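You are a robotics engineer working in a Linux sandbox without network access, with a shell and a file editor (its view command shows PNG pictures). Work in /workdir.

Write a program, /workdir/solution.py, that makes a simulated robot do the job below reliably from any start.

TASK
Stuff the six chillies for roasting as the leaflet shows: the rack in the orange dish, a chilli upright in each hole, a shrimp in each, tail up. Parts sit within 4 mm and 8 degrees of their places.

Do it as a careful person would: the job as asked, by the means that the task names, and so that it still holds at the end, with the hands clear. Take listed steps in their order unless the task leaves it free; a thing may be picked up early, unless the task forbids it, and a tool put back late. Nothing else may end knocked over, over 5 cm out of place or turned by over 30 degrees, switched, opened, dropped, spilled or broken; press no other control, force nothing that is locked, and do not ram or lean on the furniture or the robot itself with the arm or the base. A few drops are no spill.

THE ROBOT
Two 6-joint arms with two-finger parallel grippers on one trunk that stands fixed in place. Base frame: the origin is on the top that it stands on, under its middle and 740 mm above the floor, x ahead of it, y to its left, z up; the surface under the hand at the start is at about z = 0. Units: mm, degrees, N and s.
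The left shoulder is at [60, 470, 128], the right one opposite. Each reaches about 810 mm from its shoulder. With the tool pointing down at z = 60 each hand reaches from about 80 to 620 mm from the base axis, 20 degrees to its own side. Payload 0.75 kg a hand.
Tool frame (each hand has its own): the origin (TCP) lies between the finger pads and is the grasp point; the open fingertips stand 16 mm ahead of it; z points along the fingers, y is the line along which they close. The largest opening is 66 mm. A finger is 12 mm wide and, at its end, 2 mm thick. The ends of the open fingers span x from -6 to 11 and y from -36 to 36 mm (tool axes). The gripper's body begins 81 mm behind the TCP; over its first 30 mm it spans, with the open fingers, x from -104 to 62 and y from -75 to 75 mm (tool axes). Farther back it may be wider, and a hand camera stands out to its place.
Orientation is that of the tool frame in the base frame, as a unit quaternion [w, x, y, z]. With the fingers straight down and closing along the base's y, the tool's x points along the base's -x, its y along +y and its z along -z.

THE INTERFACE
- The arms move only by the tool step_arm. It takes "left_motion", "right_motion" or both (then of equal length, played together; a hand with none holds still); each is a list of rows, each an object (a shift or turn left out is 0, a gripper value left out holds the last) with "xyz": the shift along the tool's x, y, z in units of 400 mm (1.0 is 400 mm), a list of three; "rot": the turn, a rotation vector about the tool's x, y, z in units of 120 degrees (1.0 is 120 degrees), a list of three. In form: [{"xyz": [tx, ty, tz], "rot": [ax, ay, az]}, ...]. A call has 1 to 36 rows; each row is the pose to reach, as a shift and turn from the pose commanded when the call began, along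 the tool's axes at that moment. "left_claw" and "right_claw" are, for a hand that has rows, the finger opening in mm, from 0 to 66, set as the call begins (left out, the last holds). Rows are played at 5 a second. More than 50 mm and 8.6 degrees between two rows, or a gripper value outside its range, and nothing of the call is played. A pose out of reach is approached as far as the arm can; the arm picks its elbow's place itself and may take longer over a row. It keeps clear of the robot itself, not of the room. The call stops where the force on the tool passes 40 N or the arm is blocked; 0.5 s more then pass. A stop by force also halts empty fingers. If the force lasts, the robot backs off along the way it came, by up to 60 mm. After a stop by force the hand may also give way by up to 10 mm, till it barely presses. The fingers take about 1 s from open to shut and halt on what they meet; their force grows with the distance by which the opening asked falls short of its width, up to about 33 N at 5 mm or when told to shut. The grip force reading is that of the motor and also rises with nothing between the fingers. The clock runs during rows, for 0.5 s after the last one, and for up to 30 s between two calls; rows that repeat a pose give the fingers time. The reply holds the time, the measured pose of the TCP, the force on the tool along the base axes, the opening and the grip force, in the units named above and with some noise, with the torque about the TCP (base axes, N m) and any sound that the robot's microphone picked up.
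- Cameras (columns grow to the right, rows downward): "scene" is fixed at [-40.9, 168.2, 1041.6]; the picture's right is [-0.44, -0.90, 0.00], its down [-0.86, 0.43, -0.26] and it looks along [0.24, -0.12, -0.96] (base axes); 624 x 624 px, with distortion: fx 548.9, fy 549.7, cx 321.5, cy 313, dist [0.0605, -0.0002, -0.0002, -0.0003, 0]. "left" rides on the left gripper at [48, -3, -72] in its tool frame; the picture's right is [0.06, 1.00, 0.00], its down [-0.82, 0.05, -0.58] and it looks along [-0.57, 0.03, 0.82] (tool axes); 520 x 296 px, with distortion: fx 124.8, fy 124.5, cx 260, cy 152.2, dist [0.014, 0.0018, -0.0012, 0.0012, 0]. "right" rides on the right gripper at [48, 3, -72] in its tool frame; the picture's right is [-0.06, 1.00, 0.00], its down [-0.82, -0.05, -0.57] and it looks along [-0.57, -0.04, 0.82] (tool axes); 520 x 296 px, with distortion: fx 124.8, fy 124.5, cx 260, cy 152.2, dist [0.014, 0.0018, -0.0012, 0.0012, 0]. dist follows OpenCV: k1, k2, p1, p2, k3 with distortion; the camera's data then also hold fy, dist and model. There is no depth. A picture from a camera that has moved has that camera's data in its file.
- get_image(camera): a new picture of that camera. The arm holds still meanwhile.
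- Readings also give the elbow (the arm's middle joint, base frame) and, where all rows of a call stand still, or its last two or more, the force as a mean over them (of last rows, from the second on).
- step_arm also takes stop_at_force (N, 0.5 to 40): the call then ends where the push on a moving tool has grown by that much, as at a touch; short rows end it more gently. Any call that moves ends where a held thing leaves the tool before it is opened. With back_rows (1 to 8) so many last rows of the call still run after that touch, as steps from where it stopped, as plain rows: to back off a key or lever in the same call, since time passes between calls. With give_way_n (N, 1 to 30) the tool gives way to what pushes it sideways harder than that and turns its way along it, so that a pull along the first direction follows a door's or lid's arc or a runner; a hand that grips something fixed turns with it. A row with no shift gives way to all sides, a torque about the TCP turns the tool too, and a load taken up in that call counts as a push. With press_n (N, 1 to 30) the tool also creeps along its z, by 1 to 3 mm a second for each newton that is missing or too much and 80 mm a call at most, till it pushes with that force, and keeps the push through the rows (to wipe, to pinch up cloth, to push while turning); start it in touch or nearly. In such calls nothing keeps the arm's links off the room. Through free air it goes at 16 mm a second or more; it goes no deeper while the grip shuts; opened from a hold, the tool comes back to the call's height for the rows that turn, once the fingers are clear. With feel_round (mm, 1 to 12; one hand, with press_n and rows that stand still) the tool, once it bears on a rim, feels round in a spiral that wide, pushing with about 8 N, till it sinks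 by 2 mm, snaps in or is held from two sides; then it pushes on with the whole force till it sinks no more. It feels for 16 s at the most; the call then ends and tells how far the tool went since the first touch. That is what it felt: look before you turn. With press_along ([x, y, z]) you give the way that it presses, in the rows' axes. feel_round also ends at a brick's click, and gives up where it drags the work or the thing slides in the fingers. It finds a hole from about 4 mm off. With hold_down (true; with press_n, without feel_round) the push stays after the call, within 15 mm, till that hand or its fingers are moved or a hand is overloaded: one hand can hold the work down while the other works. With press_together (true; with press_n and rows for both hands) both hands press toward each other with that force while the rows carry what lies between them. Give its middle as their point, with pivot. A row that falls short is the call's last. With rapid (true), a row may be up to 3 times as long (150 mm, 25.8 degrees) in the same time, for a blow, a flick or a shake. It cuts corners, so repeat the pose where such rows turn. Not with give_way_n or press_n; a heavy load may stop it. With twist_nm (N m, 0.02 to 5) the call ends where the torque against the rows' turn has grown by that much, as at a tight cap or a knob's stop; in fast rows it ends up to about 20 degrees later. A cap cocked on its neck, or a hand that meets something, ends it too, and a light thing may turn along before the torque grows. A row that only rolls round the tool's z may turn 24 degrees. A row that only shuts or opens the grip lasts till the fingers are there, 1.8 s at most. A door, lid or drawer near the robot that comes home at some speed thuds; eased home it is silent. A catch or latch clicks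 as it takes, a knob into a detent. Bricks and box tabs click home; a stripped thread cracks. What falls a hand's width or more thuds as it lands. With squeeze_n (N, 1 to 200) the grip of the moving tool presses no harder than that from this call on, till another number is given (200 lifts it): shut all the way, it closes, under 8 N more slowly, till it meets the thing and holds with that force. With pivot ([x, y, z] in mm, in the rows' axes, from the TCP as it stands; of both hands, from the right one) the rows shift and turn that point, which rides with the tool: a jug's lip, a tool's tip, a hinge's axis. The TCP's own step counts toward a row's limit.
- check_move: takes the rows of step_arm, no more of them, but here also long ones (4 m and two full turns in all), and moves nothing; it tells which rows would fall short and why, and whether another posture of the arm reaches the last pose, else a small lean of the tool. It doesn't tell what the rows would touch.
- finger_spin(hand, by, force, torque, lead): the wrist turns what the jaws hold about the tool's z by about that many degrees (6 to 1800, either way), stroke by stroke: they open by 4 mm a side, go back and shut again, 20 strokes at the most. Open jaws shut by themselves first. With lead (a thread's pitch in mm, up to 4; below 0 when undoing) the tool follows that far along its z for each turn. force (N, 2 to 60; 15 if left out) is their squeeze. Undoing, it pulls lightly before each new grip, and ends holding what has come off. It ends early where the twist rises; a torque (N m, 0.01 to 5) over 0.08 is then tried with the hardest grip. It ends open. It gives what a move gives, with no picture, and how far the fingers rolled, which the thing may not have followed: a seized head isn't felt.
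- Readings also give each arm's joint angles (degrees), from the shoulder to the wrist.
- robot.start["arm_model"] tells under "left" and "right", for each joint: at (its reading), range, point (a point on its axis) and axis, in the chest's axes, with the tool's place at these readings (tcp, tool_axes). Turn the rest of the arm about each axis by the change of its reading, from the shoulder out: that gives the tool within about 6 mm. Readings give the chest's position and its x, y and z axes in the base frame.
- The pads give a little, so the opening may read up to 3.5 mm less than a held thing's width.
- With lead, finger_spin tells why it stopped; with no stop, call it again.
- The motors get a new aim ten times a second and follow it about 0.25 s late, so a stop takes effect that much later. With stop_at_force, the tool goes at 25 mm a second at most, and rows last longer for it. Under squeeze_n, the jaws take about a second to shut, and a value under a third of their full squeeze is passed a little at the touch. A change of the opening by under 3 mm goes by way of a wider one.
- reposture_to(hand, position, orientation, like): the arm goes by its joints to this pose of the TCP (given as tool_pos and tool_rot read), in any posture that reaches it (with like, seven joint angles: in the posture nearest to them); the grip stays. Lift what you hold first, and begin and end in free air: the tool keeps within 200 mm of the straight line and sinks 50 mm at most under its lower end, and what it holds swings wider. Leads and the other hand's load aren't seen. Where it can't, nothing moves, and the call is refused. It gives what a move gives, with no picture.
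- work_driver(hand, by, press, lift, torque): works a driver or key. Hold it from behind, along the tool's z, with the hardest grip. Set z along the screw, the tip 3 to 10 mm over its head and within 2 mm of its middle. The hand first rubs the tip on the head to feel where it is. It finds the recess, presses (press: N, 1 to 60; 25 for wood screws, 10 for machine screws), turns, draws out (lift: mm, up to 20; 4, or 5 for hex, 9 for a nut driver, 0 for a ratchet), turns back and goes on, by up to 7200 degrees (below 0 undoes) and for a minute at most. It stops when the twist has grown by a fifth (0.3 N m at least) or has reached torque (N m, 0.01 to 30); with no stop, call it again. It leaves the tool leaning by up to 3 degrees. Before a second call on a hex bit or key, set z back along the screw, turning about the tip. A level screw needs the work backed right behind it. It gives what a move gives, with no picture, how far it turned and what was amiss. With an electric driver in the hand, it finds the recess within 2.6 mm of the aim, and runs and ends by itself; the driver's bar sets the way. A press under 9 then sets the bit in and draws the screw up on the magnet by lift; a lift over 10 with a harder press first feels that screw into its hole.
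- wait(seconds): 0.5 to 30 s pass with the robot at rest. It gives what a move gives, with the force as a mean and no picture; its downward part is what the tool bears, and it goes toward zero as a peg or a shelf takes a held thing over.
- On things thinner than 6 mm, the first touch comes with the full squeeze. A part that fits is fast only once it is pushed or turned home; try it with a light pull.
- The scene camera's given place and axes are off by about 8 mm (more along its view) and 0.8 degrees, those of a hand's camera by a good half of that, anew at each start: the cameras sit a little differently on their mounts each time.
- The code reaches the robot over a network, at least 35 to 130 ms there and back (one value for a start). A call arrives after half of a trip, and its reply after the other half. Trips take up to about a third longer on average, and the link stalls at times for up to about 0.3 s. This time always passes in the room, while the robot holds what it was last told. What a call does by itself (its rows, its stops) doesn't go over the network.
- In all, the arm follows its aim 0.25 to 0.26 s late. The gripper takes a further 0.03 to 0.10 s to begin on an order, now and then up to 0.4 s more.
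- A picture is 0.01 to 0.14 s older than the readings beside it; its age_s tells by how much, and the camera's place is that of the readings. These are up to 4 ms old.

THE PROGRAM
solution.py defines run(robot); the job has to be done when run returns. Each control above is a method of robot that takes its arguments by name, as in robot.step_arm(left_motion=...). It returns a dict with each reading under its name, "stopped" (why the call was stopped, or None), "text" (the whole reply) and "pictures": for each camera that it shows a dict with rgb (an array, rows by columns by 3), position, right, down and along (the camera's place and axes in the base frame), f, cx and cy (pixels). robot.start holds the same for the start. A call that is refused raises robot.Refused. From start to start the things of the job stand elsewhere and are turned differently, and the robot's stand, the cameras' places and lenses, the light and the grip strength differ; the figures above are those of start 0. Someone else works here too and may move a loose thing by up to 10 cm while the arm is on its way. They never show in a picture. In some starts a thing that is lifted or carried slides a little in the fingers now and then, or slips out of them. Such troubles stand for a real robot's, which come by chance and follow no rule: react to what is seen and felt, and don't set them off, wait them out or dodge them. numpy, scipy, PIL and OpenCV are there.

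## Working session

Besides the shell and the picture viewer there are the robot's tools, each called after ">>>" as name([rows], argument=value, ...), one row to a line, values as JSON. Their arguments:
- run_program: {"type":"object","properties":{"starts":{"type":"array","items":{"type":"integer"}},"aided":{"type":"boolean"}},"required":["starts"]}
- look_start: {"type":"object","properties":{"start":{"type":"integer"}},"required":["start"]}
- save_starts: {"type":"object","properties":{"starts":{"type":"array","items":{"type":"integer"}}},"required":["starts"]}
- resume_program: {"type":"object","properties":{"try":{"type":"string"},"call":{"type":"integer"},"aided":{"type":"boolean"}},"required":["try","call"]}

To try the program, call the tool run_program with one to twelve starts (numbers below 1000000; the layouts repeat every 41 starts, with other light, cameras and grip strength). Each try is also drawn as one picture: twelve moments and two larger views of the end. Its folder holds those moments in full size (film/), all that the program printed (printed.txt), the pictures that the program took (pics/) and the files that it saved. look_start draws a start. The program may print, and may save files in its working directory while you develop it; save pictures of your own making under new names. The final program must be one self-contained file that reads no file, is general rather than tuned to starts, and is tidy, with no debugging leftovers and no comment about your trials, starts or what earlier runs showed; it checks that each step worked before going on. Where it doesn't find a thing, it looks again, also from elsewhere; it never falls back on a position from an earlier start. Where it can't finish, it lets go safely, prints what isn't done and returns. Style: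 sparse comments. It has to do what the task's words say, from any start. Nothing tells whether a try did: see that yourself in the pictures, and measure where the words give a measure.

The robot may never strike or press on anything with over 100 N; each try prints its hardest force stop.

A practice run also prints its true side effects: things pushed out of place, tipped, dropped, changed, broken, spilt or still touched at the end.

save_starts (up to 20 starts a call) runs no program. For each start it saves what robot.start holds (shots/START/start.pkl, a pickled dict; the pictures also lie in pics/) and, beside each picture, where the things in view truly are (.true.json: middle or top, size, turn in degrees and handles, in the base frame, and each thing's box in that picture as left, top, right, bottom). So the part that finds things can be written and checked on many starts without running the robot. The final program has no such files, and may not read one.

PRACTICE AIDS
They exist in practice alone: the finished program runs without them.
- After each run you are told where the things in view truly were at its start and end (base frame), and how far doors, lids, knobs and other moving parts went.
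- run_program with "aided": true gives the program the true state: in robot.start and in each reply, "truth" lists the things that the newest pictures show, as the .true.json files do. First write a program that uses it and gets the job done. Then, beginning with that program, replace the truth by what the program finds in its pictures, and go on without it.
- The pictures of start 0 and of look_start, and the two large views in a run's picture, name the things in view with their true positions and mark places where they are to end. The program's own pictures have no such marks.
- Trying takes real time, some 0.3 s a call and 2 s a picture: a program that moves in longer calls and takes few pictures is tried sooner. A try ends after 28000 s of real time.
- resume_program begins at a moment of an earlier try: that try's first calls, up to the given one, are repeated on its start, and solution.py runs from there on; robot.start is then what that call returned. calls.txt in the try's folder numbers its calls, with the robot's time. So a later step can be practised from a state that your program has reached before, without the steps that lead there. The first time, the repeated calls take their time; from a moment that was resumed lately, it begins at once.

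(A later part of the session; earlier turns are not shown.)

```bash
cd /workdir; sed -n 328,545p src/job.py
```

```text
                score = ease(arm, around, [T @ grip, raised(T, HOVER) @ grip], hold.opening)
                if score > -np.inf:
                    if case not in ends:
                        ends[case] = self.best_stop(arm, self.room_for(), food, hole, grip, hold, hold.drops[:2]).score
                    yield Plan(score + ends[case] - hold.cost - abs(key[2] - 33) / 4 - 4 * (arm in self.parked), arm, None, grip, hold)

    def plan_fetch(self, food, hole):
        """The best part to fetch; failing that, one to lift with a steeper hand and lay down better."""
        plans, ends, hold = [], {}, food.sides[0]
        for part in self.lying(food):
            around = self.room_for(part)
            urge = 200 * (self.ground(*part.centre[:2])[0] == "rack")
            plans += [plan._replace(score=plan.score + urge, part=part) for plan in self.fetches(food, part.T, around, hole, ends)]
            for arm, (key, grip) in product(self.arms, side_grips(hold, part.T, (0, 10, 20, 30)).items()):
                score = ease(arm, around, [part.T @ grip, raised(part.T, HOVER) @ grip], hold.opening)
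                plans.append(Plan(score + urge - 80 - key[2] / 3 - np.linalg.norm(part.centre - arm.chain.shoulder) / 50, arm, part, grip, hold))
        return best(plans, f"pick up a {food.name}")

    def plan_rest(self, arm, hole):
        """A free spot on the board from which the held part can be fetched."""
        part, board = arm.held, self.world.spot(arm.held.kind.board)
        food, room, grip = part.kind, self.room_for(), inv(part.local)
        options, ends = [], {}
        for x, y, yaw, rest in product(range(-80, 81, 40), range(-80, 81, 40), range(0, 360, 30), range(len(food.rests))):
            T = food.lying(*apply(board, [x, y, 0])[:2], yaw, rest, BOARD)
            if (T @ grip)[2, 2] < -0.5 and room.gaps(placed(raised(T, 12), food.balls)).min() > 8:
                options.append((ease(arm, room, [raised(T, 2) @ grip, raised(T, HOVER) @ grip], part.hold.opening), len(options), T))
        plans = []
        for score, _, T in sorted(options, reverse=True)[:150]:
            if score > -np.inf:
                onward = max((plan.score for plan in self.fetches(food, T, room, hole, ends)), default=-np.inf)
                plans.append(Plan(score + max(onward, -200) - gap(T, part.T)[1] / 30, arm, part, grip, T))
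        return best(plans, f"lay the {food.name} down").how

    def plan_regrip(self, part, ways):
        """How to grip a standing part from above for one of these ways, each with its cost and the poses that it takes."""
        room, hold, plans = self.room_for(part), part.kind.top, []
        for arm, (lean, grip) in product(self.arms, top_grips(hold)):
            start = ease(arm, room, [part.T @ grip, raised(part.T, HOVER) @ grip], hold.opening) - abs(lean) / 3 - 4 * (arm in self.parked) - 3 * (grip[0, 0] > 0)
            for cost, way, poses in ways if start > -np.inf else []:
                plans.append(Plan(start + ease(arm, room, [T @ grip for T in poses], hold.release) - cost, arm, part, grip, way))
        return best(plans, f"grip the {part.kind.name} from above")

    def turns(self, part):
        """The ways to turn a standing shrimp's tail outward, or at a cost halfway, while its head stays in the chilli."""
        hole, spin = part.hole, self.spin(part)
        others = self.room_for(part, self.standing(CHILLI, hole))
        for start, lift in product((spin, spin - 360 * np.sign(spin)), (5, 16, 28)):
            for end in (0, spin / 2) if start == spin and abs(spin) > 40 else (0,):
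                poses = [raised(self.nest(hole, s), lift) for s in np.linspace(start, end, int(abs(start - end) / 8) + 2)]
                free = min(others.gaps(placed(T, SHRIMP.balls[3:])).min() for T in poses)
                last = [] if end else [self.tipping(hole, [-9, 0])]
                if free > 1:
                    yield lift / 3 + abs(start) / 30 + 2 * max(7 - free, 0) + 60 * bool(end), (poses, end), [part.T, *poses, *last, self.nest(hole, end)]

    # Handling chillies and shrimps

    def fetch(self, food, hole):
        self.search(food)
        if not self.lying(food):
            self.recall(food)
            raise Setback(f"no {food.name} is left to fetch")
        _, arm, part, grip, hold = self.plan_fetch(food, hole)
        known = self.count(food)

        def refresh(view):
            self.review(view, food, part)
            if part not in self.parts or self.count(food) < known:
                raise Setback(f"a {food.name} isn't where it was")

        self.close_on(arm, part, grip, hold, refresh)
        self.reach(arm, raised(arm.T, HOVER), 16)
        self.measure_held(self.look(arm))

    def lay_down(self, arm, hole):
        part, T = arm.held, self.plan_rest(arm, hole)
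        self.travel(arm, arm.solve(raised(T, HOVER) @ inv(part.local), 1.0))
        self.measure_held(self.look(arm))
        self.reach(arm, raised(T, 20) @ inv(part.local), within=2.0)
        self.reach(arm, raised(T, 2) @ inv(part.local), 6, 1.5)
        self.let_go(arm, part.kind.board).put(T)
        self.withdraw(arm, 20)

    def deliver(self, arm, hole):
        """Stand the held part in the rack, or lay it down where this grip won't do."""
        part = arm.held
        self.confirm(arm, "rack")
        stop = self.best_stop(arm, self.room_for(), part.kind, hole, inv(part.local), part.hold, part.hold.drops)
        if stop.score == -np.inf or not self.stand(arm, *stop[1:]):
            self.lay_down(arm, hole)

    def stand(self, arm, hole, spin, drop):
        """Let the held part down into its place, unless it has slid. False if it can't be seen how it sits."""
        part, before = arm.held, arm.held.local

        def tool(height):
            return raised(self.berth(part.kind, hole, spin), height) @ inv(part.local)

        if not self.study_held(arm, [tool(HOVER + rise) for rise in (6, 36, 66)]) and part.hold is not part.kind.top:
            return False
        if gap(arm.T, tool(HOVER + 6))[0] > 12:
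            self.travel(arm, arm.solve(tool(HOVER + 6), 1.0))
            self.look(arm)
        if "rack" not in self.doubted and gap(before, part.local)[0] < 5:
            for height, step, within in ((HOVER, 12, 1.5), (drop + 14, 8, 1.2), (drop, 5, 1.2)):
                self.reach(arm, tool(height), step, within, part.local[:3, 3])
            self.release(arm, hole, spin)
        return True

    def place(self, part, hole, spin=0.0):
        """Note a part as standing in a hole, till a look tells better."""
        part.put(self.berth(part.kind, hole, spin * (part.kind is SHRIMP)), self.carrier("rack"))
        part.hole = hole
        self.unchecked.add(hole)

    def release(self, arm, hole, spin=0.0):
        self.place(self.let_go(arm, "rack"), hole, spin)
        self.world.loosen("rack", 0.6, 0.3)
        self.withdraw(arm)

    def lose(self, arm):
        """What slips out over an empty hole may have gone into it."""
        part, T = arm.held, arm.held.T
        super().lose(arm)
        for hole in range(6) if isinstance(part.kind, Food) else []:
            if self.is_open(part.kind, hole):
                local = inv(self.berth(part.kind, hole)) @ T
                if np.linalg.norm(local[:2, 3]) < 18:
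                    self.place(part, hole, bearing(local[:3, 0]))
                    self.parts.append(part)

    def regrip(self, part, ways):
        plan = self.plan_regrip(part, ways)
        self.unchecked.update({part.hole} - {None})
        if part.kind is SHRIMP:
            # The fingers aim to right a leaning shrimp a little: an error toward its lean would push the rack.
            aside = apply(inv(part.T) @ self.seat(part.hole), [0, 0, 85])[1]
            part.put(part.T @ pose(rot([np.clip(-0.4 * aside, -3.5, 3.5), 0, 0])))
        self.close_on(plan.arm, part, plan.grip, part.kind.top, self.see_rack)
        return plan.arm, plan.how

    def straighten(self, hole):
        part, T = self.standing(CHILLI, hole), self.berth(CHILLI, hole)
        arm, _ = self.regrip(part, [(0, None, [raised(T, 4)])])
        grip, tip = inv(part.local), part.local[:3, 3]
        self.reach(arm, raised(part.T, 4) @ grip)
        self.reach(arm, raised(T, 4) @ grip, 3, 0.8, tip)
        self.reach(arm, raised(T, 0.3) @ grip, 2, 0.8, tip, free=False)
        self.release(arm, hole)

    def lean_chilli(self, hole, mouth):
        self.standing(CHILLI, hole).put(self.seat(hole) @ about([0, 0, WAIST], rocking(mouth)))

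    def sight_mouth(self, arm, hole):
        mouth = find_mouth(self.look(arm), self.seat(hole))
        if mouth is not None:
            self.lean_chilli(hole, mouth)
        return mouth

    def plan_prod(self, hole):
        room, plans = self.room_for(self.standing(CHILLI, hole), self.standing(SHRIMP, hole)), []
        for arm, lean in product(self.arms, (5, 10, 15, 20, 25)):
            outer, inner = self.wedge(hole, lean, 7), self.wedge(hole, lean, -3)
            score = ease(arm, room, [raised(outer, HOVER), outer, inner], 44) - abs(lean - 15) / 3 - 4 * (arm in self.parked)
            if score > -np.inf:
                plans.append(Plan(score - np.abs(arm.solve(outer) - arm.q).max() / 30, arm, None, None, lean))
        return best(plans, "tip a chilli")

    def prod(self, hole, within=np.inf):
        """Tip a chilli to CAP, if its mouth lies no farther out than this. A push past CAP would slide the rack
        and shake the other shrimps, so the last bit is wedged by the fingers, which move more finely than the arm."""
        _, arm, _, _, lean = self.plan_prod(hole)
        self.make_way(arm)
        self.travel(arm, arm.solve(raised(self.wedge(hole, lean, 3), HOVER - 4), 1.0))
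        arm.grip(44, rows=1)
        mouth = self.sight_mouth(arm, hole)
        self.see_rack(self.views[arm])
        if mouth is None or not -4 < mouth[0] < within:
            return
        self.unchecked.add(hole)

        def touch():
            return (apply(inv(self.seat(hole)) @ arm.T, CORNER)[0] - across(arm.opening / 2)) / LEVER

        self.reach(arm, self.wedge(hole, lean, max(mouth[0], -2.5) + 3, mouth[1] / 2), 10, 1.2, CORNER)
        arm.grip(ASTRIDE, 8, rows=1)
        self.reach(arm, self.wedge(hole, lean, -2.2), 2, free=False)
        if touch() > -1.3:
            self.check(arm, arm.creep(self.seat(hole)[:3, 0] * LEVER * (-2.2 - touch()), CORNER))
        for _ in range(5):
            mouth = self.sight_mouth(arm, hole)
            if mouth is None or np.linalg.norm(mouth) > TIPPED and mouth[0] < 0 or arm.opening < 13:
                break
            left = mouth[0] + np.sqrt(max((TIPPED + 0.3) ** 2 - mouth[1] ** 2, 9))
            step = min(0.85 * left, 1.5) + max(touch() - mouth[0] - 0.8, 0)
            arm.grip(max(2 * across(across(arm.opening / 2) + LEVER * step), 12), 8, rows=1)
        arm.grip(32, rows=1)
        self.withdraw(arm, 15)

    def tip_chilli(self, arm, hole):
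        """Push a chilli's mouth inward with the back of its lifted shrimp."""
        local = arm.held.local
        self.reach(arm, raised(self.nest(hole), 5) @ inv(local), 3, 1.5, local[:3, 3])
        self.reach(arm, self.tipping(hole, [-7.6, 0]) @ inv(local), 2, free=False)
        for _ in range(3):
            mouth = self.sight_mouth(arm, hole)
            if mouth is None or mouth[0] < -3.3:
                return
            shift = [max(0.5 * (-4.4 - mouth[0]), -1.2), np.clip(-0.4 * mouth[1], -0.8, 0.8)]
            self.check(arm, arm.creep(self.seat(hole)[:3, :2] @ shift, apply(local, [0, 0, 33])))

    def nestle(self, hole):
        """Turn a shrimp's tail outward, tip its chilli inward, and stand the shrimp on its head."""
        part = self.standing(SHRIMP, hole)
        arm, (poses, spin) = self.regrip(part, list(self.turns(part)))
        grip, head = inv(part.local), part.local[:3, 3]
        self.reach(arm, poses[0] @ grip, 6, 1.5, head)
        path = [arm.solve(T @ grip, 1.0) for T in poses[1:]]
```

```bash
cd /workdir; for s in 36; do grep -E '#(aud|est|prodded|rel|misfit)|SETBACK|nudge_rack$' runs/035_start$s/trace.txt | sed -E 's/ +/ /g' | cut -c1-170 | awk '$1>420' | head -150; done
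```

```text
 437 815s #prodded 4 R5,-4,0 5/5/-8 -3.5,-2,1 X
 463 864s #rel 5 R5,-4,0 2/12/-134 -29.4,-20,0 X
 494 922s #rel 5 R5,-4,0 0/7/1 5.5,-0,-2 X
 497 929s #prodded 5 R5,-4,0 0/7/1 5.5,-0,-2 X
 508 958s #misfit 6.04 R5,-4,0
 508 958s nudge_rack
 526 994s #misfit 1.54 R1,-1,-1
 526 994s nudge_rack
 545 1031s #misfit 0.81 R0,0,-1
 553 1042s #aud R0,0,-1 3/13/11 3.5,-8,-2 X | 0/8/-5 4.8,2,-2 X | 4/4/-9 1.7,2,-1 X | 4/14/2 4.8,5,-4 X | 5/13/-8 6.0,-4,-4 X | 6/13/1 6.7,-1,-4 X 4s
 553 1042s #est -2/4/11 4.0,-8,-1 p14* | -2/6/0 5.4,0,-1 p15* | 3/3/-9 1.7,1,-1 p7* | -4/12/1 5.4,4,-4 p18* | -5/13/-8 6.5,-3,-4 p20* | -5/11/0 6.6,-1,-4 p19*
 572 1073s #rel 0 R0,0,-1 4/3/1 -0.2,2,1
 584 1088s #prodded 0 R0,0,-1 5/5/1 -1.2,2,2
 604 1114s #rel 2 R0,0,-1 1/0/0 2.5,1,0
 607 1117s #prodded 2 R0,0,-1 1/0/0 2.5,1,0
 625 1147s #rel 3 R0,0,-1 3/2/3 1.2,1,1
 637 1162s #prodded 3 R1,-1,-2 5/5/6 -0.9,2,1
 650 1200s #misfit 2.98 R1,-1,-2
 650 1200s nudge_rack
 668 1235s #misfit 1.15 R-1,0,-1
 676 1246s #aud R-1,0,-1 1/5/0 5.6,0,-1 X | 2/9/-5 5.5,-0,-2 X | 2/4/0 5.1,-3,-1 X | 3/7/4 5.9,4,-2 X | 5/14/-8 6.2,-5,-4 X | 7/14/0 6.0,-3,-4 X 2s
 676 1246s #est -2/4/0 5.0,1,-1 p14* | -2/6/-1 4.9,-1,-2 p14* | -1/2/-1 4.3,-1,-1 p13* | -4/7/3 6.1,4,-1 p18* | -5/13/-8 6.4,-4,-4 p19* | -5/12/-1 6.5,-2,-5 p19*
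 696 1271s #prodded 2 R-2,1,-2 5/5/4 -2.1,-3,1 X
 716 1303s #rel 4 R-2,0,-2 3/3/0 0.8,-2,1
 726 1316s #prodded 4 R-1,0,-1 6/6/-2 -2.5,-1,2
 747 1349s #rel 0 R-1,0,-1 3/8/0 4.2,4,0 X
 750 1351s #prodded 0 R-2,0,-1 3/8/0 4.2,4,0 X
 768 1377s #rel 1 R-2,0,-1 1/8/-2 5.9,3,-2 X
 771 1380s #prodded 1 R-2,0,-1 1/8/-2 5.9,3,-2 X
 778 1398s #misfit 2.07 R-2,0,-1
 790 1423s #aud R-2,0,-1 3/8/0 4.2,4,-1 X | 1/8/-2 5.9,3,-2 X | 0/7/3 5.3,-1,-2 X | 5/12/5 5.8,5,-3 X | 0/5/-2 5.7,-2,-1 X | 5/13/-1 5.9,-2,-4 X 5s
 790 1423s #est -0/2/0 3.6,4,0 p12* | -2/9/-3 5.3,3,-2 p15* | -2/7/3 4.9,-1,-2 p14* | -5/11/4 6.7,5,-3 p19* | -2/4/-4 5.4,-3,-1 p16* | -4/11/-3 6.1,-2,-4 p18*
 808 1452s #rel 4 R-2,0,-1 3/3/2 4.1,3,0 X
 811 1455s #prodded 4 R-1,-1,-1 3/3/2 4.1,3,0 X
 829 1485s #rel 1 R-1,-1,-1 3/3/0 0.7,1,1
 847 1502s #prodded 1 R-2,0,-1 1/7/0 5.6,1,-2 X
 866 1529s #rel 2 R-2,-1,-1 0/4/1 5.5,-0,-1 X
 869 1532s #prodded 2 R-3,0,-2 0/4/1 5.5,-0,-1 X
 876 1551s #misfit 3.94 R-3,0,-2
 876 1551s nudge_rack
 895 1588s #misfit 0.89 R0,0,0
 903 1599s #aud R0,0,0 3/9/-1 6.6,1,-3 X | 5/11/-2 7.6,1,-3 X | 5/10/-1 6.2,-1,-3 X | 4/13/5 5.6,6,-3 X | 0/5/0 5.2,1,-1 X | 0/9/-2 4.5,-0,-3 X 6s
 903 1599s #est -4/9/-1 6.3,1,-2 p18* | -4/9/1 7.1,1,-3 p19* | -4/9/0 6.4,-1,-3 p18* | -4/10/2 6.5,5,-3 p18* | -3/5/0 5.5,1,-2 p16* | -2/8/-3 4.7,0,-3 p14*
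 920 1633s #rel 3 R0,0,0 6/6/3 -0.9,1,2
 930 1646s #prodded 3 R1,0,0 6/6/3 -0.9,1,2
 950 1676s #rel 0 R0,0,0 3/3/0 0.5,1,1
 963 1691s #prodded 0 R0,0,0 4/4/2 -0.6,-0,1
 983 1722s #rel 4 R0,0,0 6/6/0 -2.8,1,2
 986 1725s #prodded 4 R0,0,0 6/6/0 -2.8,1,2
 993 1747s #misfit 0.93 R0,0,0
1001 1758s #aud R0,0,0 0/6/1 6.5,0,-2 X | 5/12/-1 7.6,1,-4 X | 5/12/-1 7.2,-1,-4 X | 1/3/1 5.1,2,-1 X | 6/6/0 -2.8,1,2 | 0/10/-2 4.4,1,-3 X 5s
1001 1758s #est -2/6/1 5.4,0,-1 p15* | -5/11/5 7.5,-0,-3 p21* | -4/11/0 6.5,-1,-3 p19* | -2/2/1 5.4,1,-1 p16* | 5/-7/0 -2.5,1,2 p-0* | -2/9/-3 4.7,-0,-3 p15*
1004 1770s #prodded 4 R0,0,0 6/6/0 -2.8,1,2
1025 1798s #rel 3 R0,0,0 6/6/0 -1.5,-2,2
1028 1800s #prodded 3 R1,-1,0 6/6/0 -1.5,-2,2
1047 1831s #rel 0 R1,0,0 5/5/0 -0.5,1,2
1060 1845s #prodded 0 R0,0,0 5/5/0 -0.5,1,2
1078 1876s #rel 5 R0,0,0 6/6/1 -3.7,1,2 X
1081 1879s #prodded 5 R0,0,0 6/6/1 -3.7,1,2 X
1088 1901s #misfit 1.17 R0,0,0
1096 1912s #aud R0,0,0 4/4/0 -0.5,1,1 | 6/14/0 8.6,1,-5 X | 5/12/-2 7.2,-1,-4 X | 3/3/0 0.5,-2,1 | 4/4/0 -1.0,3,1 | 6/6/1 -3.7,1,2 X 3s
1096 1912s #est 3/-5/-1 -0.8,2,2 p4 | -6/12/7 7.8,-2,-3 p22* | -5/11/-1 6.4,-1,-4 p19* | 1/-4/0 1.1,-2,1 p8 | 2/-4/0 -0.1,2,1 p6 | 6/-7/-2 -2.6,-0,2 p-0*
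1109 1930s #prodded 0 R0,0,0 4/4/-1 -0.5,1,1
1119 1948s #prodded 4 R0,0,0 5/5/-1 -1.8,2,1
1141 1976s #rel 3 R0,-1,0 1/6/0 5.2,1,-2 X
1144 1979s #prodded 3 R0,-1,0 1/6/0 5.2,1,-2 X
1163 2010s #rel 1 R0,0,0 5/5/-8 -0.9,6,1 X
1182 2028s #prodded 1 R-1,0,0 5/5/-7 -0.9,6,1 X
1189 2047s #misfit 1.57 R-1,0,0
1197 2058s #aud R-1,0,0 2/1/0 2.5,0,0 | 5/5/-7 -0.9,6,1 X | 4/12/-2 6.2,-1,-4 X | 2/9/0 6.2,1,-3 X | 1/8/-1 6.2,2,-2 X | 1/8/1 6.3,1,-2 X 4s
1197 2058s #est 0/-1/-1 1.5,2,1 p9 | 4/-4/-8 -1.5,6,2 p3* | -4/11/-1 5.9,-1,-3 p18* | -4/10/-2 7.2,1,-2 p19* | -3/8/-1 6.0,2,-2 p17* | -3/7/0 6.4,1,-3 p18*
1215 2086s #rel 0 R-1,0,0 0/4/0 5.2,-2,-1 X
1218 2089s #prodded 0 R-1,0,0 0/4/0 5.2,-2,-1 X
1242 2120s #rel 1 R-1,0,0 1/4/-1 5.6,2,-1 X
1245 2122s #prodded 1 R-1,0,0 1/4/-1 5.6,2,-1 X
1263 2152s #rel 4 R-1,0,0 6/6/1 -2.6,-1,2
1266 2154s #prodded 4 R0,0,0 6/6/1 -2.6,-1,2
1273 2176s #misfit 1.19 R0,0,0
1281 2187s #aud R0,0,0 1/5/0 5.3,-1,-2 X | 2/5/0 5.6,2,-2 X | 4/13/-2 6.2,-1,-4 X | 2/9/0 7.2,1,-3 X | 6/6/1 -2.6,-1,2 | 1/8/1 6.3,1,-2 X 6s
1281 2187s #est -3/6/0 5.5,-1,-1 p16* | -2/4/5 6.0,-0,-1 p16* | -4/12/-1 5.9,-1,-4 p18* | -4/9/-1 7.0,1,-3 p19* | 6/-8/0 -2.2,-1,2 p-0 | -3/7/0 6.2,1,-3 p17*
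1301 2220s #rel 1 R-1,0,0 1/5/-5 4.0,5,-1 X
1304 2223s #prodded 1 R-1,0,0 1/5/-5 4.0,5,-1 X
1328 2254s #rel 0 R-1,0,0 2/1/0 2.2,-1,0
1331 2257s #prodded 0 R-1,0,0 2/1/0 2.2,-1,0
1338 2275s #misfit 2.18 R-1,0,0
1346 2286s #aud R-1,0,0 2/1/0 2.2,-1,0 | 0/7/-6 4.7,3,-2 X | 3/12/-2 5.2,-1,-4 X | 4/10/0 7.2,1,-3 X | 1/6/0 6.6,-2,-2 X | 2/10/1 6.3,1,-3 X 5s
1346 2286s #est 0/-1/-1 2.4,-1,1 p10 | -2/5/-2 5.4,2,-1 p15* | -4/12/-2 5.7,-1,-4 p17* | -5/11/0 7.3,1,-3 p20* | -3/7/0 5.9,-1,-2 p17* | -4/9/-1 6.5,1,-3 p18*
1365 2317s #rel 0 R-1,0,0 0/4/0 5.6,1,-1 X
1368 2320s #prodded 0 R-2,0,0 0/4/0 5.6,1,-1 X
1387 2351s #rel 4 R-2,0,0 3/2/0 1.4,-0,1
1398 2364s #prodded 4 R-1,0,0 0/4/0 5.3,0,-1 X
```

```bash
cd /workdir; cat src/shapes.py src/arm.py
```

```text
# ------------------------------------------------------------------ shapes

LENGTH, WAIST, MOUTH, BORE = 72.0, 28.0, 16.0, 13.7


class Shape:
    """Rings strung along a line in the x-z plane; `radii` lie in that plane and `widths` across it."""

    def __init__(self, x, z, radii, widths):
        self.centres, self.radii = np.c_[x, 0 * x, z], radii
        self.stretch = np.c_[np.ones(len(x)), widths / radii, np.ones(len(x))]
        step = np.gradient(self.centres, axis=0)
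        self.along, self.slope = unit(step), np.gradient(np.maximum(radii, widths)) / np.linalg.norm(step, axis=1)
        self.balls = np.c_[self.centres, np.maximum(radii, widths)][1:-1:3]

    def flanks(self, eye):
        """Where lines of sight graze the body: points with outward normals, and their rings."""
        d = (eye - self.centres) / self.stretch
        ahead = (d * self.along).sum(1)
        across = d - ahead[:, None] * self.along + 1e-9
        c = (self.radii + self.slope * ahead) / np.linalg.norm(across, axis=1)
        u, s = unit(across), np.sqrt(np.maximum(1 - c * c, 0))
        out = []
        for side in (1, -1):
            radial = c[:, None] * u + side * s[:, None] * np.cross(self.along, u)
            normal = unit((radial - self.slope[:, None] * self.along) / self.stretch)
            out.append(np.stack([self.centres + self.radii[:, None] * radial * self.stretch, normal], 1)[s > 0.3])
        return np.vstack(out), np.tile(np.flatnonzero(s > 0.3), 2)

    def ring(self, k, n, radius=None):
        a = 2 * np.pi * (np.arange(n) + 0.5) / n
        radial = np.cos(a)[:, None] * np.cross([0, 1, 0], self.along[k]) + np.sin(a)[:, None] * [0, 1, 0]
        return np.stack([self.centres[k] + (radius or self.radii[k]) * radial * self.stretch[k], unit(radial / self.stretch[k])], 1)

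    def end(self, k, n, eye):
        """The part of an end's rim that lies on the outline."""
        ring, out = self.ring(k, n), self.along[k] * (1 if k else -1)
        sight = unit(eye - ring[:, 0])
        side, facing = ((ring[:, 1] - self.slope[k] * self.along[k]) * sight).sum(1), sight @ out
        normal = unit(np.abs(facing)[:, None] * ring[:, 1] + np.abs(side)[:, None] * out + 1e-9)
        return np.stack([ring[:, 0], normal], 1)[side * facing < 0]

    @staticmethod
    def edges(surface, eye):
        return np.stack([surface[:, 0], unit(np.cross(eye - surface[:, 0], surface[:, 1]))], 1)


class Pod(Shape):
    def __init__(self):
        z = np.linspace(1, LENGTH, 22)
        radii = np.interp(z, (0, 3.5, 10, 20, 30, 45, 60, LENGTH), (1.1, 3.1, 6.4, 9.3, 12.2, 14.9, 16.9, MOUTH))
        super().__init__(0 * z, z, radii, radii)
        self.balls = np.vstack([self.balls[:-1], np.c_[self.ring(-1, 8, MOUTH - 3)[:, 0] - [0, 0, 4], np.full(8, 4.5)]])

    def outline(self, eye):
        """Edges as points and directions, and which of them border the mouth's bright rim."""
        edges = self.edges(np.vstack([self.flanks(eye)[0], self.end(0, 8, eye), self.end(-1, 28, eye)]), eye)
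        is_open = unit(eye - self.centres[-1])[2] > 0.25
        if is_open:
            edges = np.vstack([edges[edges[:, 0, 2] < LENGTH - 1], circle(self.centres[-1], BORE, 30) * [[1], [-1]]])
        return edges, (edges[:, 0, 2] > LENGTH - 1) & is_open


def find_mouth(view, seat):
    """Where a seated chilli's mouth lies in its seat's frame, by the bright ring of the cut; None if there is no such ring."""
    x, y = stencil_grid(8, 0.25)
    mouths, ways = np.c_[x.ravel(), y.ravel()], circle([0, 0, 0], 1, 40)[:, 0, :2]

    def ring(radius):
        z = LENGTH - mouths @ ways.T * radius / (LENGTH - WAIST)
        return sample(view.lemon, view.pixels(apply(seat, np.dstack([mouths[:, None] + radius * ways, z]))))

    inner, middle, outer = (ring((BORE + MOUTH) / 2 + mm) for mm in (-2.45, 0, 2.45))
    score = np.sqrt(np.maximum(middle - inner, 0) * np.maximum(middle - outer, 0)).mean(axis=1)
    return np.average(mouths, 0, np.maximum(score - 0.9 * score.max(), 0)) if score.max() > 2 else None


def walled_in(eye, pts):
    """Which points in a chilli's frame don't show through its mouth."""
    depth = LENGTH - pts[:, 2:]
    passing = pts + (eye - pts) * depth / (eye[2] - pts[:, 2:])
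    return (depth[:, 0] > 0) & (np.hypot(passing[:, 0], passing[:, 1]) > BORE - 2.5)


class Curl(Shape):
    root, tip = 26, 1.1

    def __init__(self, straight=36.0, bend=24.3):
        s = np.linspace(0.9, 93.1, 33)
        a = np.clip((s - straight) / bend, 0, np.pi / 2)
        rest = s - straight - a * bend
        x, z = bend * (1 - np.cos(a)) + rest * np.sin(a), straight + bend * np.sin(a) + rest * np.cos(a)
        knots, s, body = (0, 5, 14, 25, 37, 50, 62, 73, 82, 94), np.linspace(0, 94, 33), (6, 7.9, 8.6, 8.6, 8.2, 7, 5.7)
        super().__init__(x, z, np.interp(s, knots, [*body, 3.9, 3.2, 2]), np.interp(s, knots, [*body, 4.2, 5.3, 6]))

    def outline(self, eye):
        """Edges as points and directions, and which of them border the red tail."""
        (flanks, rings), head = self.flanks(eye), self.end(0, 8, eye)
        sight, ahead = unit(eye - self.centres[self.root]), self.along[-1]
        edges, red = self.edges(np.vstack([flanks, head]), eye), np.r_[rings > self.root, np.zeros(len(head), bool)]
        if abs(sight @ ahead) < 0.85:
            across = unit(np.cross(sight, ahead))
            band = self.ring(self.root, 16)
            band = band[band[:, 1] @ unit(sight - (sight @ ahead) * ahead) > 0.5]
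            band = np.stack([band[:, 0] - 1.2 * ahead, np.cross(ahead, band[:, 1])], 1)
            fan = np.array([[self.centres[-1] + self.tip * ahead + [0, y, 0], [0, np.sign(across[1]), 0] if abs(across[1]) > 0.4 else across] for y in np.linspace(-4, 4, 6)])
            edges, red = np.vstack([edges, band, fan]), np.r_[red, np.ones(len(band) + len(fan), bool)]
        seen = ~shaded(eye, edges[:, 0], np.c_[self.centres, self.radii - 1.5][:self.root - 2], both_ways=True)
        return edges[seen], red[seen]


Fit = namedtuple("Fit", "T count quality")


def fit(kind, guess, pivot, spread, sights, search=True, filled=True):
    """Lay a thing's outline on pictures, turning and shifting it about the frame `pivot` within `spread`.

    `sights` pairs each view with a test for hidden points; `filled` also counts the colour inside the outline."""
    colour = kind.colour if filled else None
    spread, local, z = np.asarray(spread, float), inv(pivot) @ guess, np.zeros(6)

    def traces(z):
        T = pivot @ twist(z * spread) @ local
        for view, hidden in sights:
            edges, rim = kind.outline(apply(inv(T), view.C[:3, 3]))
            pts, px, normal = view.trace(edges, inv(view.C) @ T)
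            ok = view.clear(px, 2) & (pts[:, 2] > 0.4 * np.linalg.norm(pts, axis=1)) & ~hidden(view.C[:3, 3], apply(T, edges[:, 0]))
            if ok.any():
                yield view, edges[ok], rim[ok], pts[ok], px[ok], normal[ok]

    def filling(view, rim, pts, px, normal):
        if colour is None:
            return 0.0
        inward = normal * view.focal[0] / pts[:, 2:]
        contrast = sum(np.sign(mm) * sample(view.likeness[colour], px + mm * inward) for mm in (-5, -2, 2, 5))
        return 0.5 * contrast[..., ~rim].sum(-1) * len(rim) / max(np.sum(~rim), 20)

    def score(Z):
        turns = Rotation.from_rotvec(Z[:, :3] * spread[:3], degrees=True).as_matrix().transpose(0, 2, 1)
        total = np.zeros(len(Z))
        for view, edges, rim, pts, _, normal in seen:
            px = view.pixels(apply(pivot, apply(local, edges[:, 0]) @ turns + (Z[:, 3:] * spread[3:])[:, None]))
            strength = view.edge_strength(px, normal)
            if kind.tone == "flush" and rim.any():
                inner, outer = (sample(view.flush, px[:, rim] + way * normal[rim]) for way in (1.5, -1.5))
                strength[:, rim] = np.clip((inner - outer) / 0.25, 0, 1.5)
            total += strength.sum(1) + filling(view, rim, pts, px, normal)
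        return total / 2

    if search:
        seen = list(traces(z))
        z = best_of_draws(score, 1.3 * np.eye(6), rounds=5, draws=200)
    for reach in (3, 3, 2, 2, 1.5):
        H, g, count, merit = np.eye(6), -z, 0, 0.0
        centre = apply(pivot, z[3:] * spread[3:])
        for view, _, rim, pts, px, normal in traces(z):
            offset, contrast = np.where(rim, find_edges(getattr(view, kind.tone), px, normal, reach), find_edges(view.soft, px, normal, reach))
            moves = np.c_[turn_columns(view.C, pivot[:3, :3].T, centre), shift_columns(view.C) @ pivot[:3, :3]]
            slopes = view.slopes(pts, normal)
            J = -slopes @ moves * spread
            weight = (contrast > 0.07) / (1 + (4 * offset / reach) ** 2)
            H, g, count = H + J.T @ (J * weight[:, None]), g + J.T @ (weight * offset), count + len(px)
            met = np.sum((contrast > 0.07) & (np.abs(offset) < np.maximum(0.9, 0.6 * np.linalg.norm(slopes[:, 3:], axis=1))))
            share = 0 if colour is None else min(np.sum(~rim) / 20, 1)
            merit += (1 - share / 2) * met + 0.7 * filling(view, rim, pts, px, normal)
        z = z + np.linalg.solve(H, g)
    return Fit(pivot @ twist(z * spread) @ local, count, merit / max(count, 1))


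# -------------------------------------------------------------------- arms

ROW_MM, ROW_DEG = 42.0, 7.5
SHOULDER_NM = 11.5  # near this load the shoulder lifts only slowly


class Lag:
    """How far each joint rests from its command: sag and friction, learnt on the way."""

    def __init__(self):
        self.gain = np.array([[0, 0, 0.15, 0], [0, -0.13, 0.25, 0.08], [0, -0.13, 0.22, 0.07],
                              [0, -0.7, 0.15, 0], [0, -0.5, 0.18, 0], [0, 0, 0.22, 0]], float)
        spread = np.array([[0.2, 0, 0.08, 0], [0.3, 0.05, 0.15, 0.03], [0.3, 0.05, 0.15, 0.03],
                           [0.3, 0.4, 0.08, 0], [0.3, 0.4, 0.08, 0], [0.3, 0, 0.1, 0]])
        self.cov = np.array([np.diag(s ** 2) for s in spread])

    @staticmethod
    def terms(load, way):
        return np.stack([np.ones(6), load, way, way * np.abs(load)], 1)

    def predict(self, load, way):
        return (self.terms(load, way) * self.gain).sum(1)

    def learn(self, load, way, seen, moved):
        f = self.terms(load, way)
        self.cov[:, 0, 0] += 0.04 ** 2
        stuck = (seen - self.predict(load, way)) * way > 0
        for j in np.flatnonzero(moved | stuck):
            k = self.cov[j] @ f[j] / (f[j] @ self.cov[j] @ f[j] + 0.15 ** 2)
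            self.gain[j] += k * np.clip(seen[j] - f[j] @ self.gain[j], -0.8, 0.8)
            self.cov[j] -= np.outer(k, f[j] @ self.cov[j])


MOUNTS = {"left": pose(rot([-28.08, -26.41, 83.61]), [47.5, -2.85, -71.05]),
          "right": pose(rot([-26.85, -28.52, 90.22]), [47.45, 2.75, -71.75])}

# What the readings don't know: joint zeros, the foot's place and tilt, flex, the camera's seat.
ZEROS, FOOT, TILT, FLEX, SEAT = slice(0, 6), slice(6, 9), slice(9, 11), slice(11, 15), slice(15, 21)
ERROR_SPREAD = np.array([1.5, 1, 1, 4, 1.5, 3.5, 3, 3, 1.2, 0.4, 0.4, 0.04, 0.06, 0.35, 0.35, 0.3, 0.3, 0.3, 3, 3, 6])


def twist(x):
    return pose(rot(x[:3]), x[3:6])


def turn_columns(C, ways, points):
    """The camera's motion, in its own axes, per degree of turn about these lines."""
    return np.vstack([(ways @ C[:3, :3]).T, np.radians(np.cross(ways, C[:3, 3] - points) @ C[:3, :3]).T])


def shift_columns(C):
    return np.vstack([np.zeros((3, 3)), C[:3, :3].T])


class Arm:
    """Joint angles are the motors' readings; poses are true ones, as far as `error` is known."""

    def __init__(self, robot, side):
        self.robot, self.side, self.chain = robot, side, Chain(side)
        self.error = np.zeros(21)
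        self.lag = Lag()
        self.held, self.load = None, 0.0
        self.take(robot.start)
        self.forget_command()

    def take(self, reply):
        side = self.side
        self.reply = reply
        read = pose(Rotation.from_quat(np.roll(reply[side + "_tool_rot"], -1)).as_matrix(), reply[side + "_tool_pos"])
        self.q = self.chain.nearest(read, np.delete(reply[side + "_joint angles"], 2))
        self.opening, self.squeeze = reply[side + "_opening"], reply[side + "_finger_force"]
        self.force = np.array(reply[side + "_force"])

    def forget_command(self):
        self.way = np.zeros(6)
        self.command = self.chain.forward(self.q + self.lag.predict(self.chain.weight(self.q, self.load), self.way))

    def foot(self, error):
        R, ground = rot(np.r_[error[TILT], 0]), self.chain.shoulder * [1, 1, 0]
        return pose(R, ground + error[FOOT] - R @ ground)

    def bent(self, q, error):
        return q + error[ZEROS] + np.r_[0, error[FLEX], 0] * self.chain.weight(q)

    def tool(self, q, error=None):
        error = self.error if error is None else error
        return self.foot(error) @ self.chain.forward(self.bent(q, error))

    @property
    def T(self):
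        return self.tool(self.q)

    @property
    def mount(self):
        return MOUNTS[self.side] @ twist(self.error[SEAT])

    def camera(self, q, error):
        """The camera's pose, and how it moves with each entry of `error`."""
        C = self.tool(q, error) @ MOUNTS[self.side] @ twist(error[SEAT])
        F = self.foot(error)
        ways, points = self.chain.axes(self.bent(q, error))
        joints = turn_columns(C, ways @ F[:3, :3].T, apply(F, points))
        tilt = turn_columns(C, np.eye(3)[:2], self.chain.shoulder * [1, 1, 0])
        return C, np.hstack([joints, shift_columns(C), tilt, (joints * self.chain.weight(q))[:, 1:5], np.eye(6)])

    def solve(self, T, margin=6.0):
        """Readings that give this pose, with the wrist bent the usual way; None if there are none."""
        q = self.chain.solve(inv(self.foot(self.error)) @ T)
        if q is None:
            return None
        q = 2 * q - self.bent(q, self.error)
        return q if np.all(q > LIMITS[:, 0] + margin) and np.all(q < LIMITS[:, 1] - margin) else None

    def play(self, poses, **options):
        rows = []
        for P in poses:
            D = inv(self.command) @ P
            rows.append({"xyz": (D[:3, 3] / 400).tolist(), "rot": (rotvec(D[:3, :3]) / 120).tolist()})
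        self.take(self.robot.step_arm(**{self.side + "_motion": rows}, **options))
        self.command = poses[-1]
        if self.reply["stopped"]:
            self.forget_command()
        return not self.reply["stopped"]

    def follow(self, path, free=True, rest=1, **options):
        """Go through these joint angles, leading each joint by its lag. False if the arm was stopped."""
        begin, last, way = self.q, self.q, self.way
        before, poses = self.chain.nearest(self.command, self.q), []
        for q in path:
            going = np.abs(q - last) > 0.06
            way, last = np.where(going, np.sign(q - last), way), np.where(going, q, last)
            aim = q + self.lag.predict(self.chain.weight(q, self.load), way)
            if len(path) == 1 and np.abs(q - begin).max() < 2:
                onward = np.where(way == self.way, before + 1.2 * (q - begin), aim)
                aim = np.where(going, onward, before)
            poses += self.rows_between(before, aim)
            before = aim
        poses += poses[-1:] * rest
        for i in range(0, len(poses), 36):
            if not self.play(poses[i:i + 36], **options):
                return False
        self.way = way
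        if free:
            self.lag.learn(self.chain.weight(self.q, self.load), way, before - self.q, (self.q - begin) * way > 0.1)
        return True

    def rows_between(self, a, b):
        lift = (a[1] - b[1]) / max(0.7, 3 * (SHOULDER_NM - self.chain.weight(a, self.load)[1]))
        n = max(1, int(np.ceil(max(np.abs(b - a).max() / 9, lift))))
        while True:
            poses = [self.chain.forward(a + (b - a) * i / n) for i in range(n + 1)]
            worst = np.max([np.divide(gap(A, B), (ROW_MM, ROW_DEG)) for A, B in zip(poses, poses[1:])])
            if worst <= 1:
                return poses[1:]
            n = max(n + 1, int(n * worst))

    def line(self, T, step=15.0, start=None):
        """Joint angles along a straight line to T; None if a part of it is out of reach."""
        start = self.T if start is None else start
        mm, deg = gap(start, T)
        n = int(max(1, np.ceil(mm / step), np.ceil(deg / 6)))
        path = [self.solve(blend(start, T, (i + 1) / n), 1.0) for i in range(n)]
        return None if any(q is None for q in path) else path

    def adjust(self, move, point, first_joint, weights=1.0, **options):
        """Shift a point of the tool and turn the tool a little, by the joints from this one on."""
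        ways, points = self.chain.axes(self.q)
        J = np.vstack([np.radians(np.cross(ways, apply(self.T, point) - points)).T, ways.T]) * (np.arange(6) >= first_joint)
        weighted = J.T * weights
        return self.follow([self.q + np.linalg.solve(weighted @ J + 0.05 * np.eye(6), weighted @ move)], **options)

    def creep(self, shift, point):
        """A small level shift by the wrist, which sticks least."""
        return self.adjust(np.r_[shift, 0, 0, 0], point, 3, [1, 1, 0, 0.2, 0.2, 1], free=False)

    def settle(self, T, within=1.5, point=(0, 0, 0)):
        """Close in on a pose, judged at a point of the tool."""
        for slack in (1, 1.1, 1.3, 1.6, 2):
            miss = np.r_[apply(T, point) - apply(self.T, point), rotvec(T[:3, :3] @ self.T[:3, :3].T)]
            mm, deg = np.linalg.norm(miss.reshape(2, 3), axis=1)
            rough = abs(miss[2]) > slack * max(within, 1.3) or deg > slack * 1.5
            if not rough and np.linalg.norm(miss[:2]) < slack * within or mm > 2.5 and self.force @ unit(miss[:3]) < -12:
                break
            coarse = mm > 4 or deg > 1.5
            if not (self.adjust(miss, point, 0 if coarse else 2) if rough or coarse else self.creep(miss[:3], point)):
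                return False
        return True

    def grip(self, opening, squeeze=200, rows=4):
        self.play([self.command] * rows, squeeze_n=squeeze, **{self.side + "_claw": opening})
        return self.opening
```

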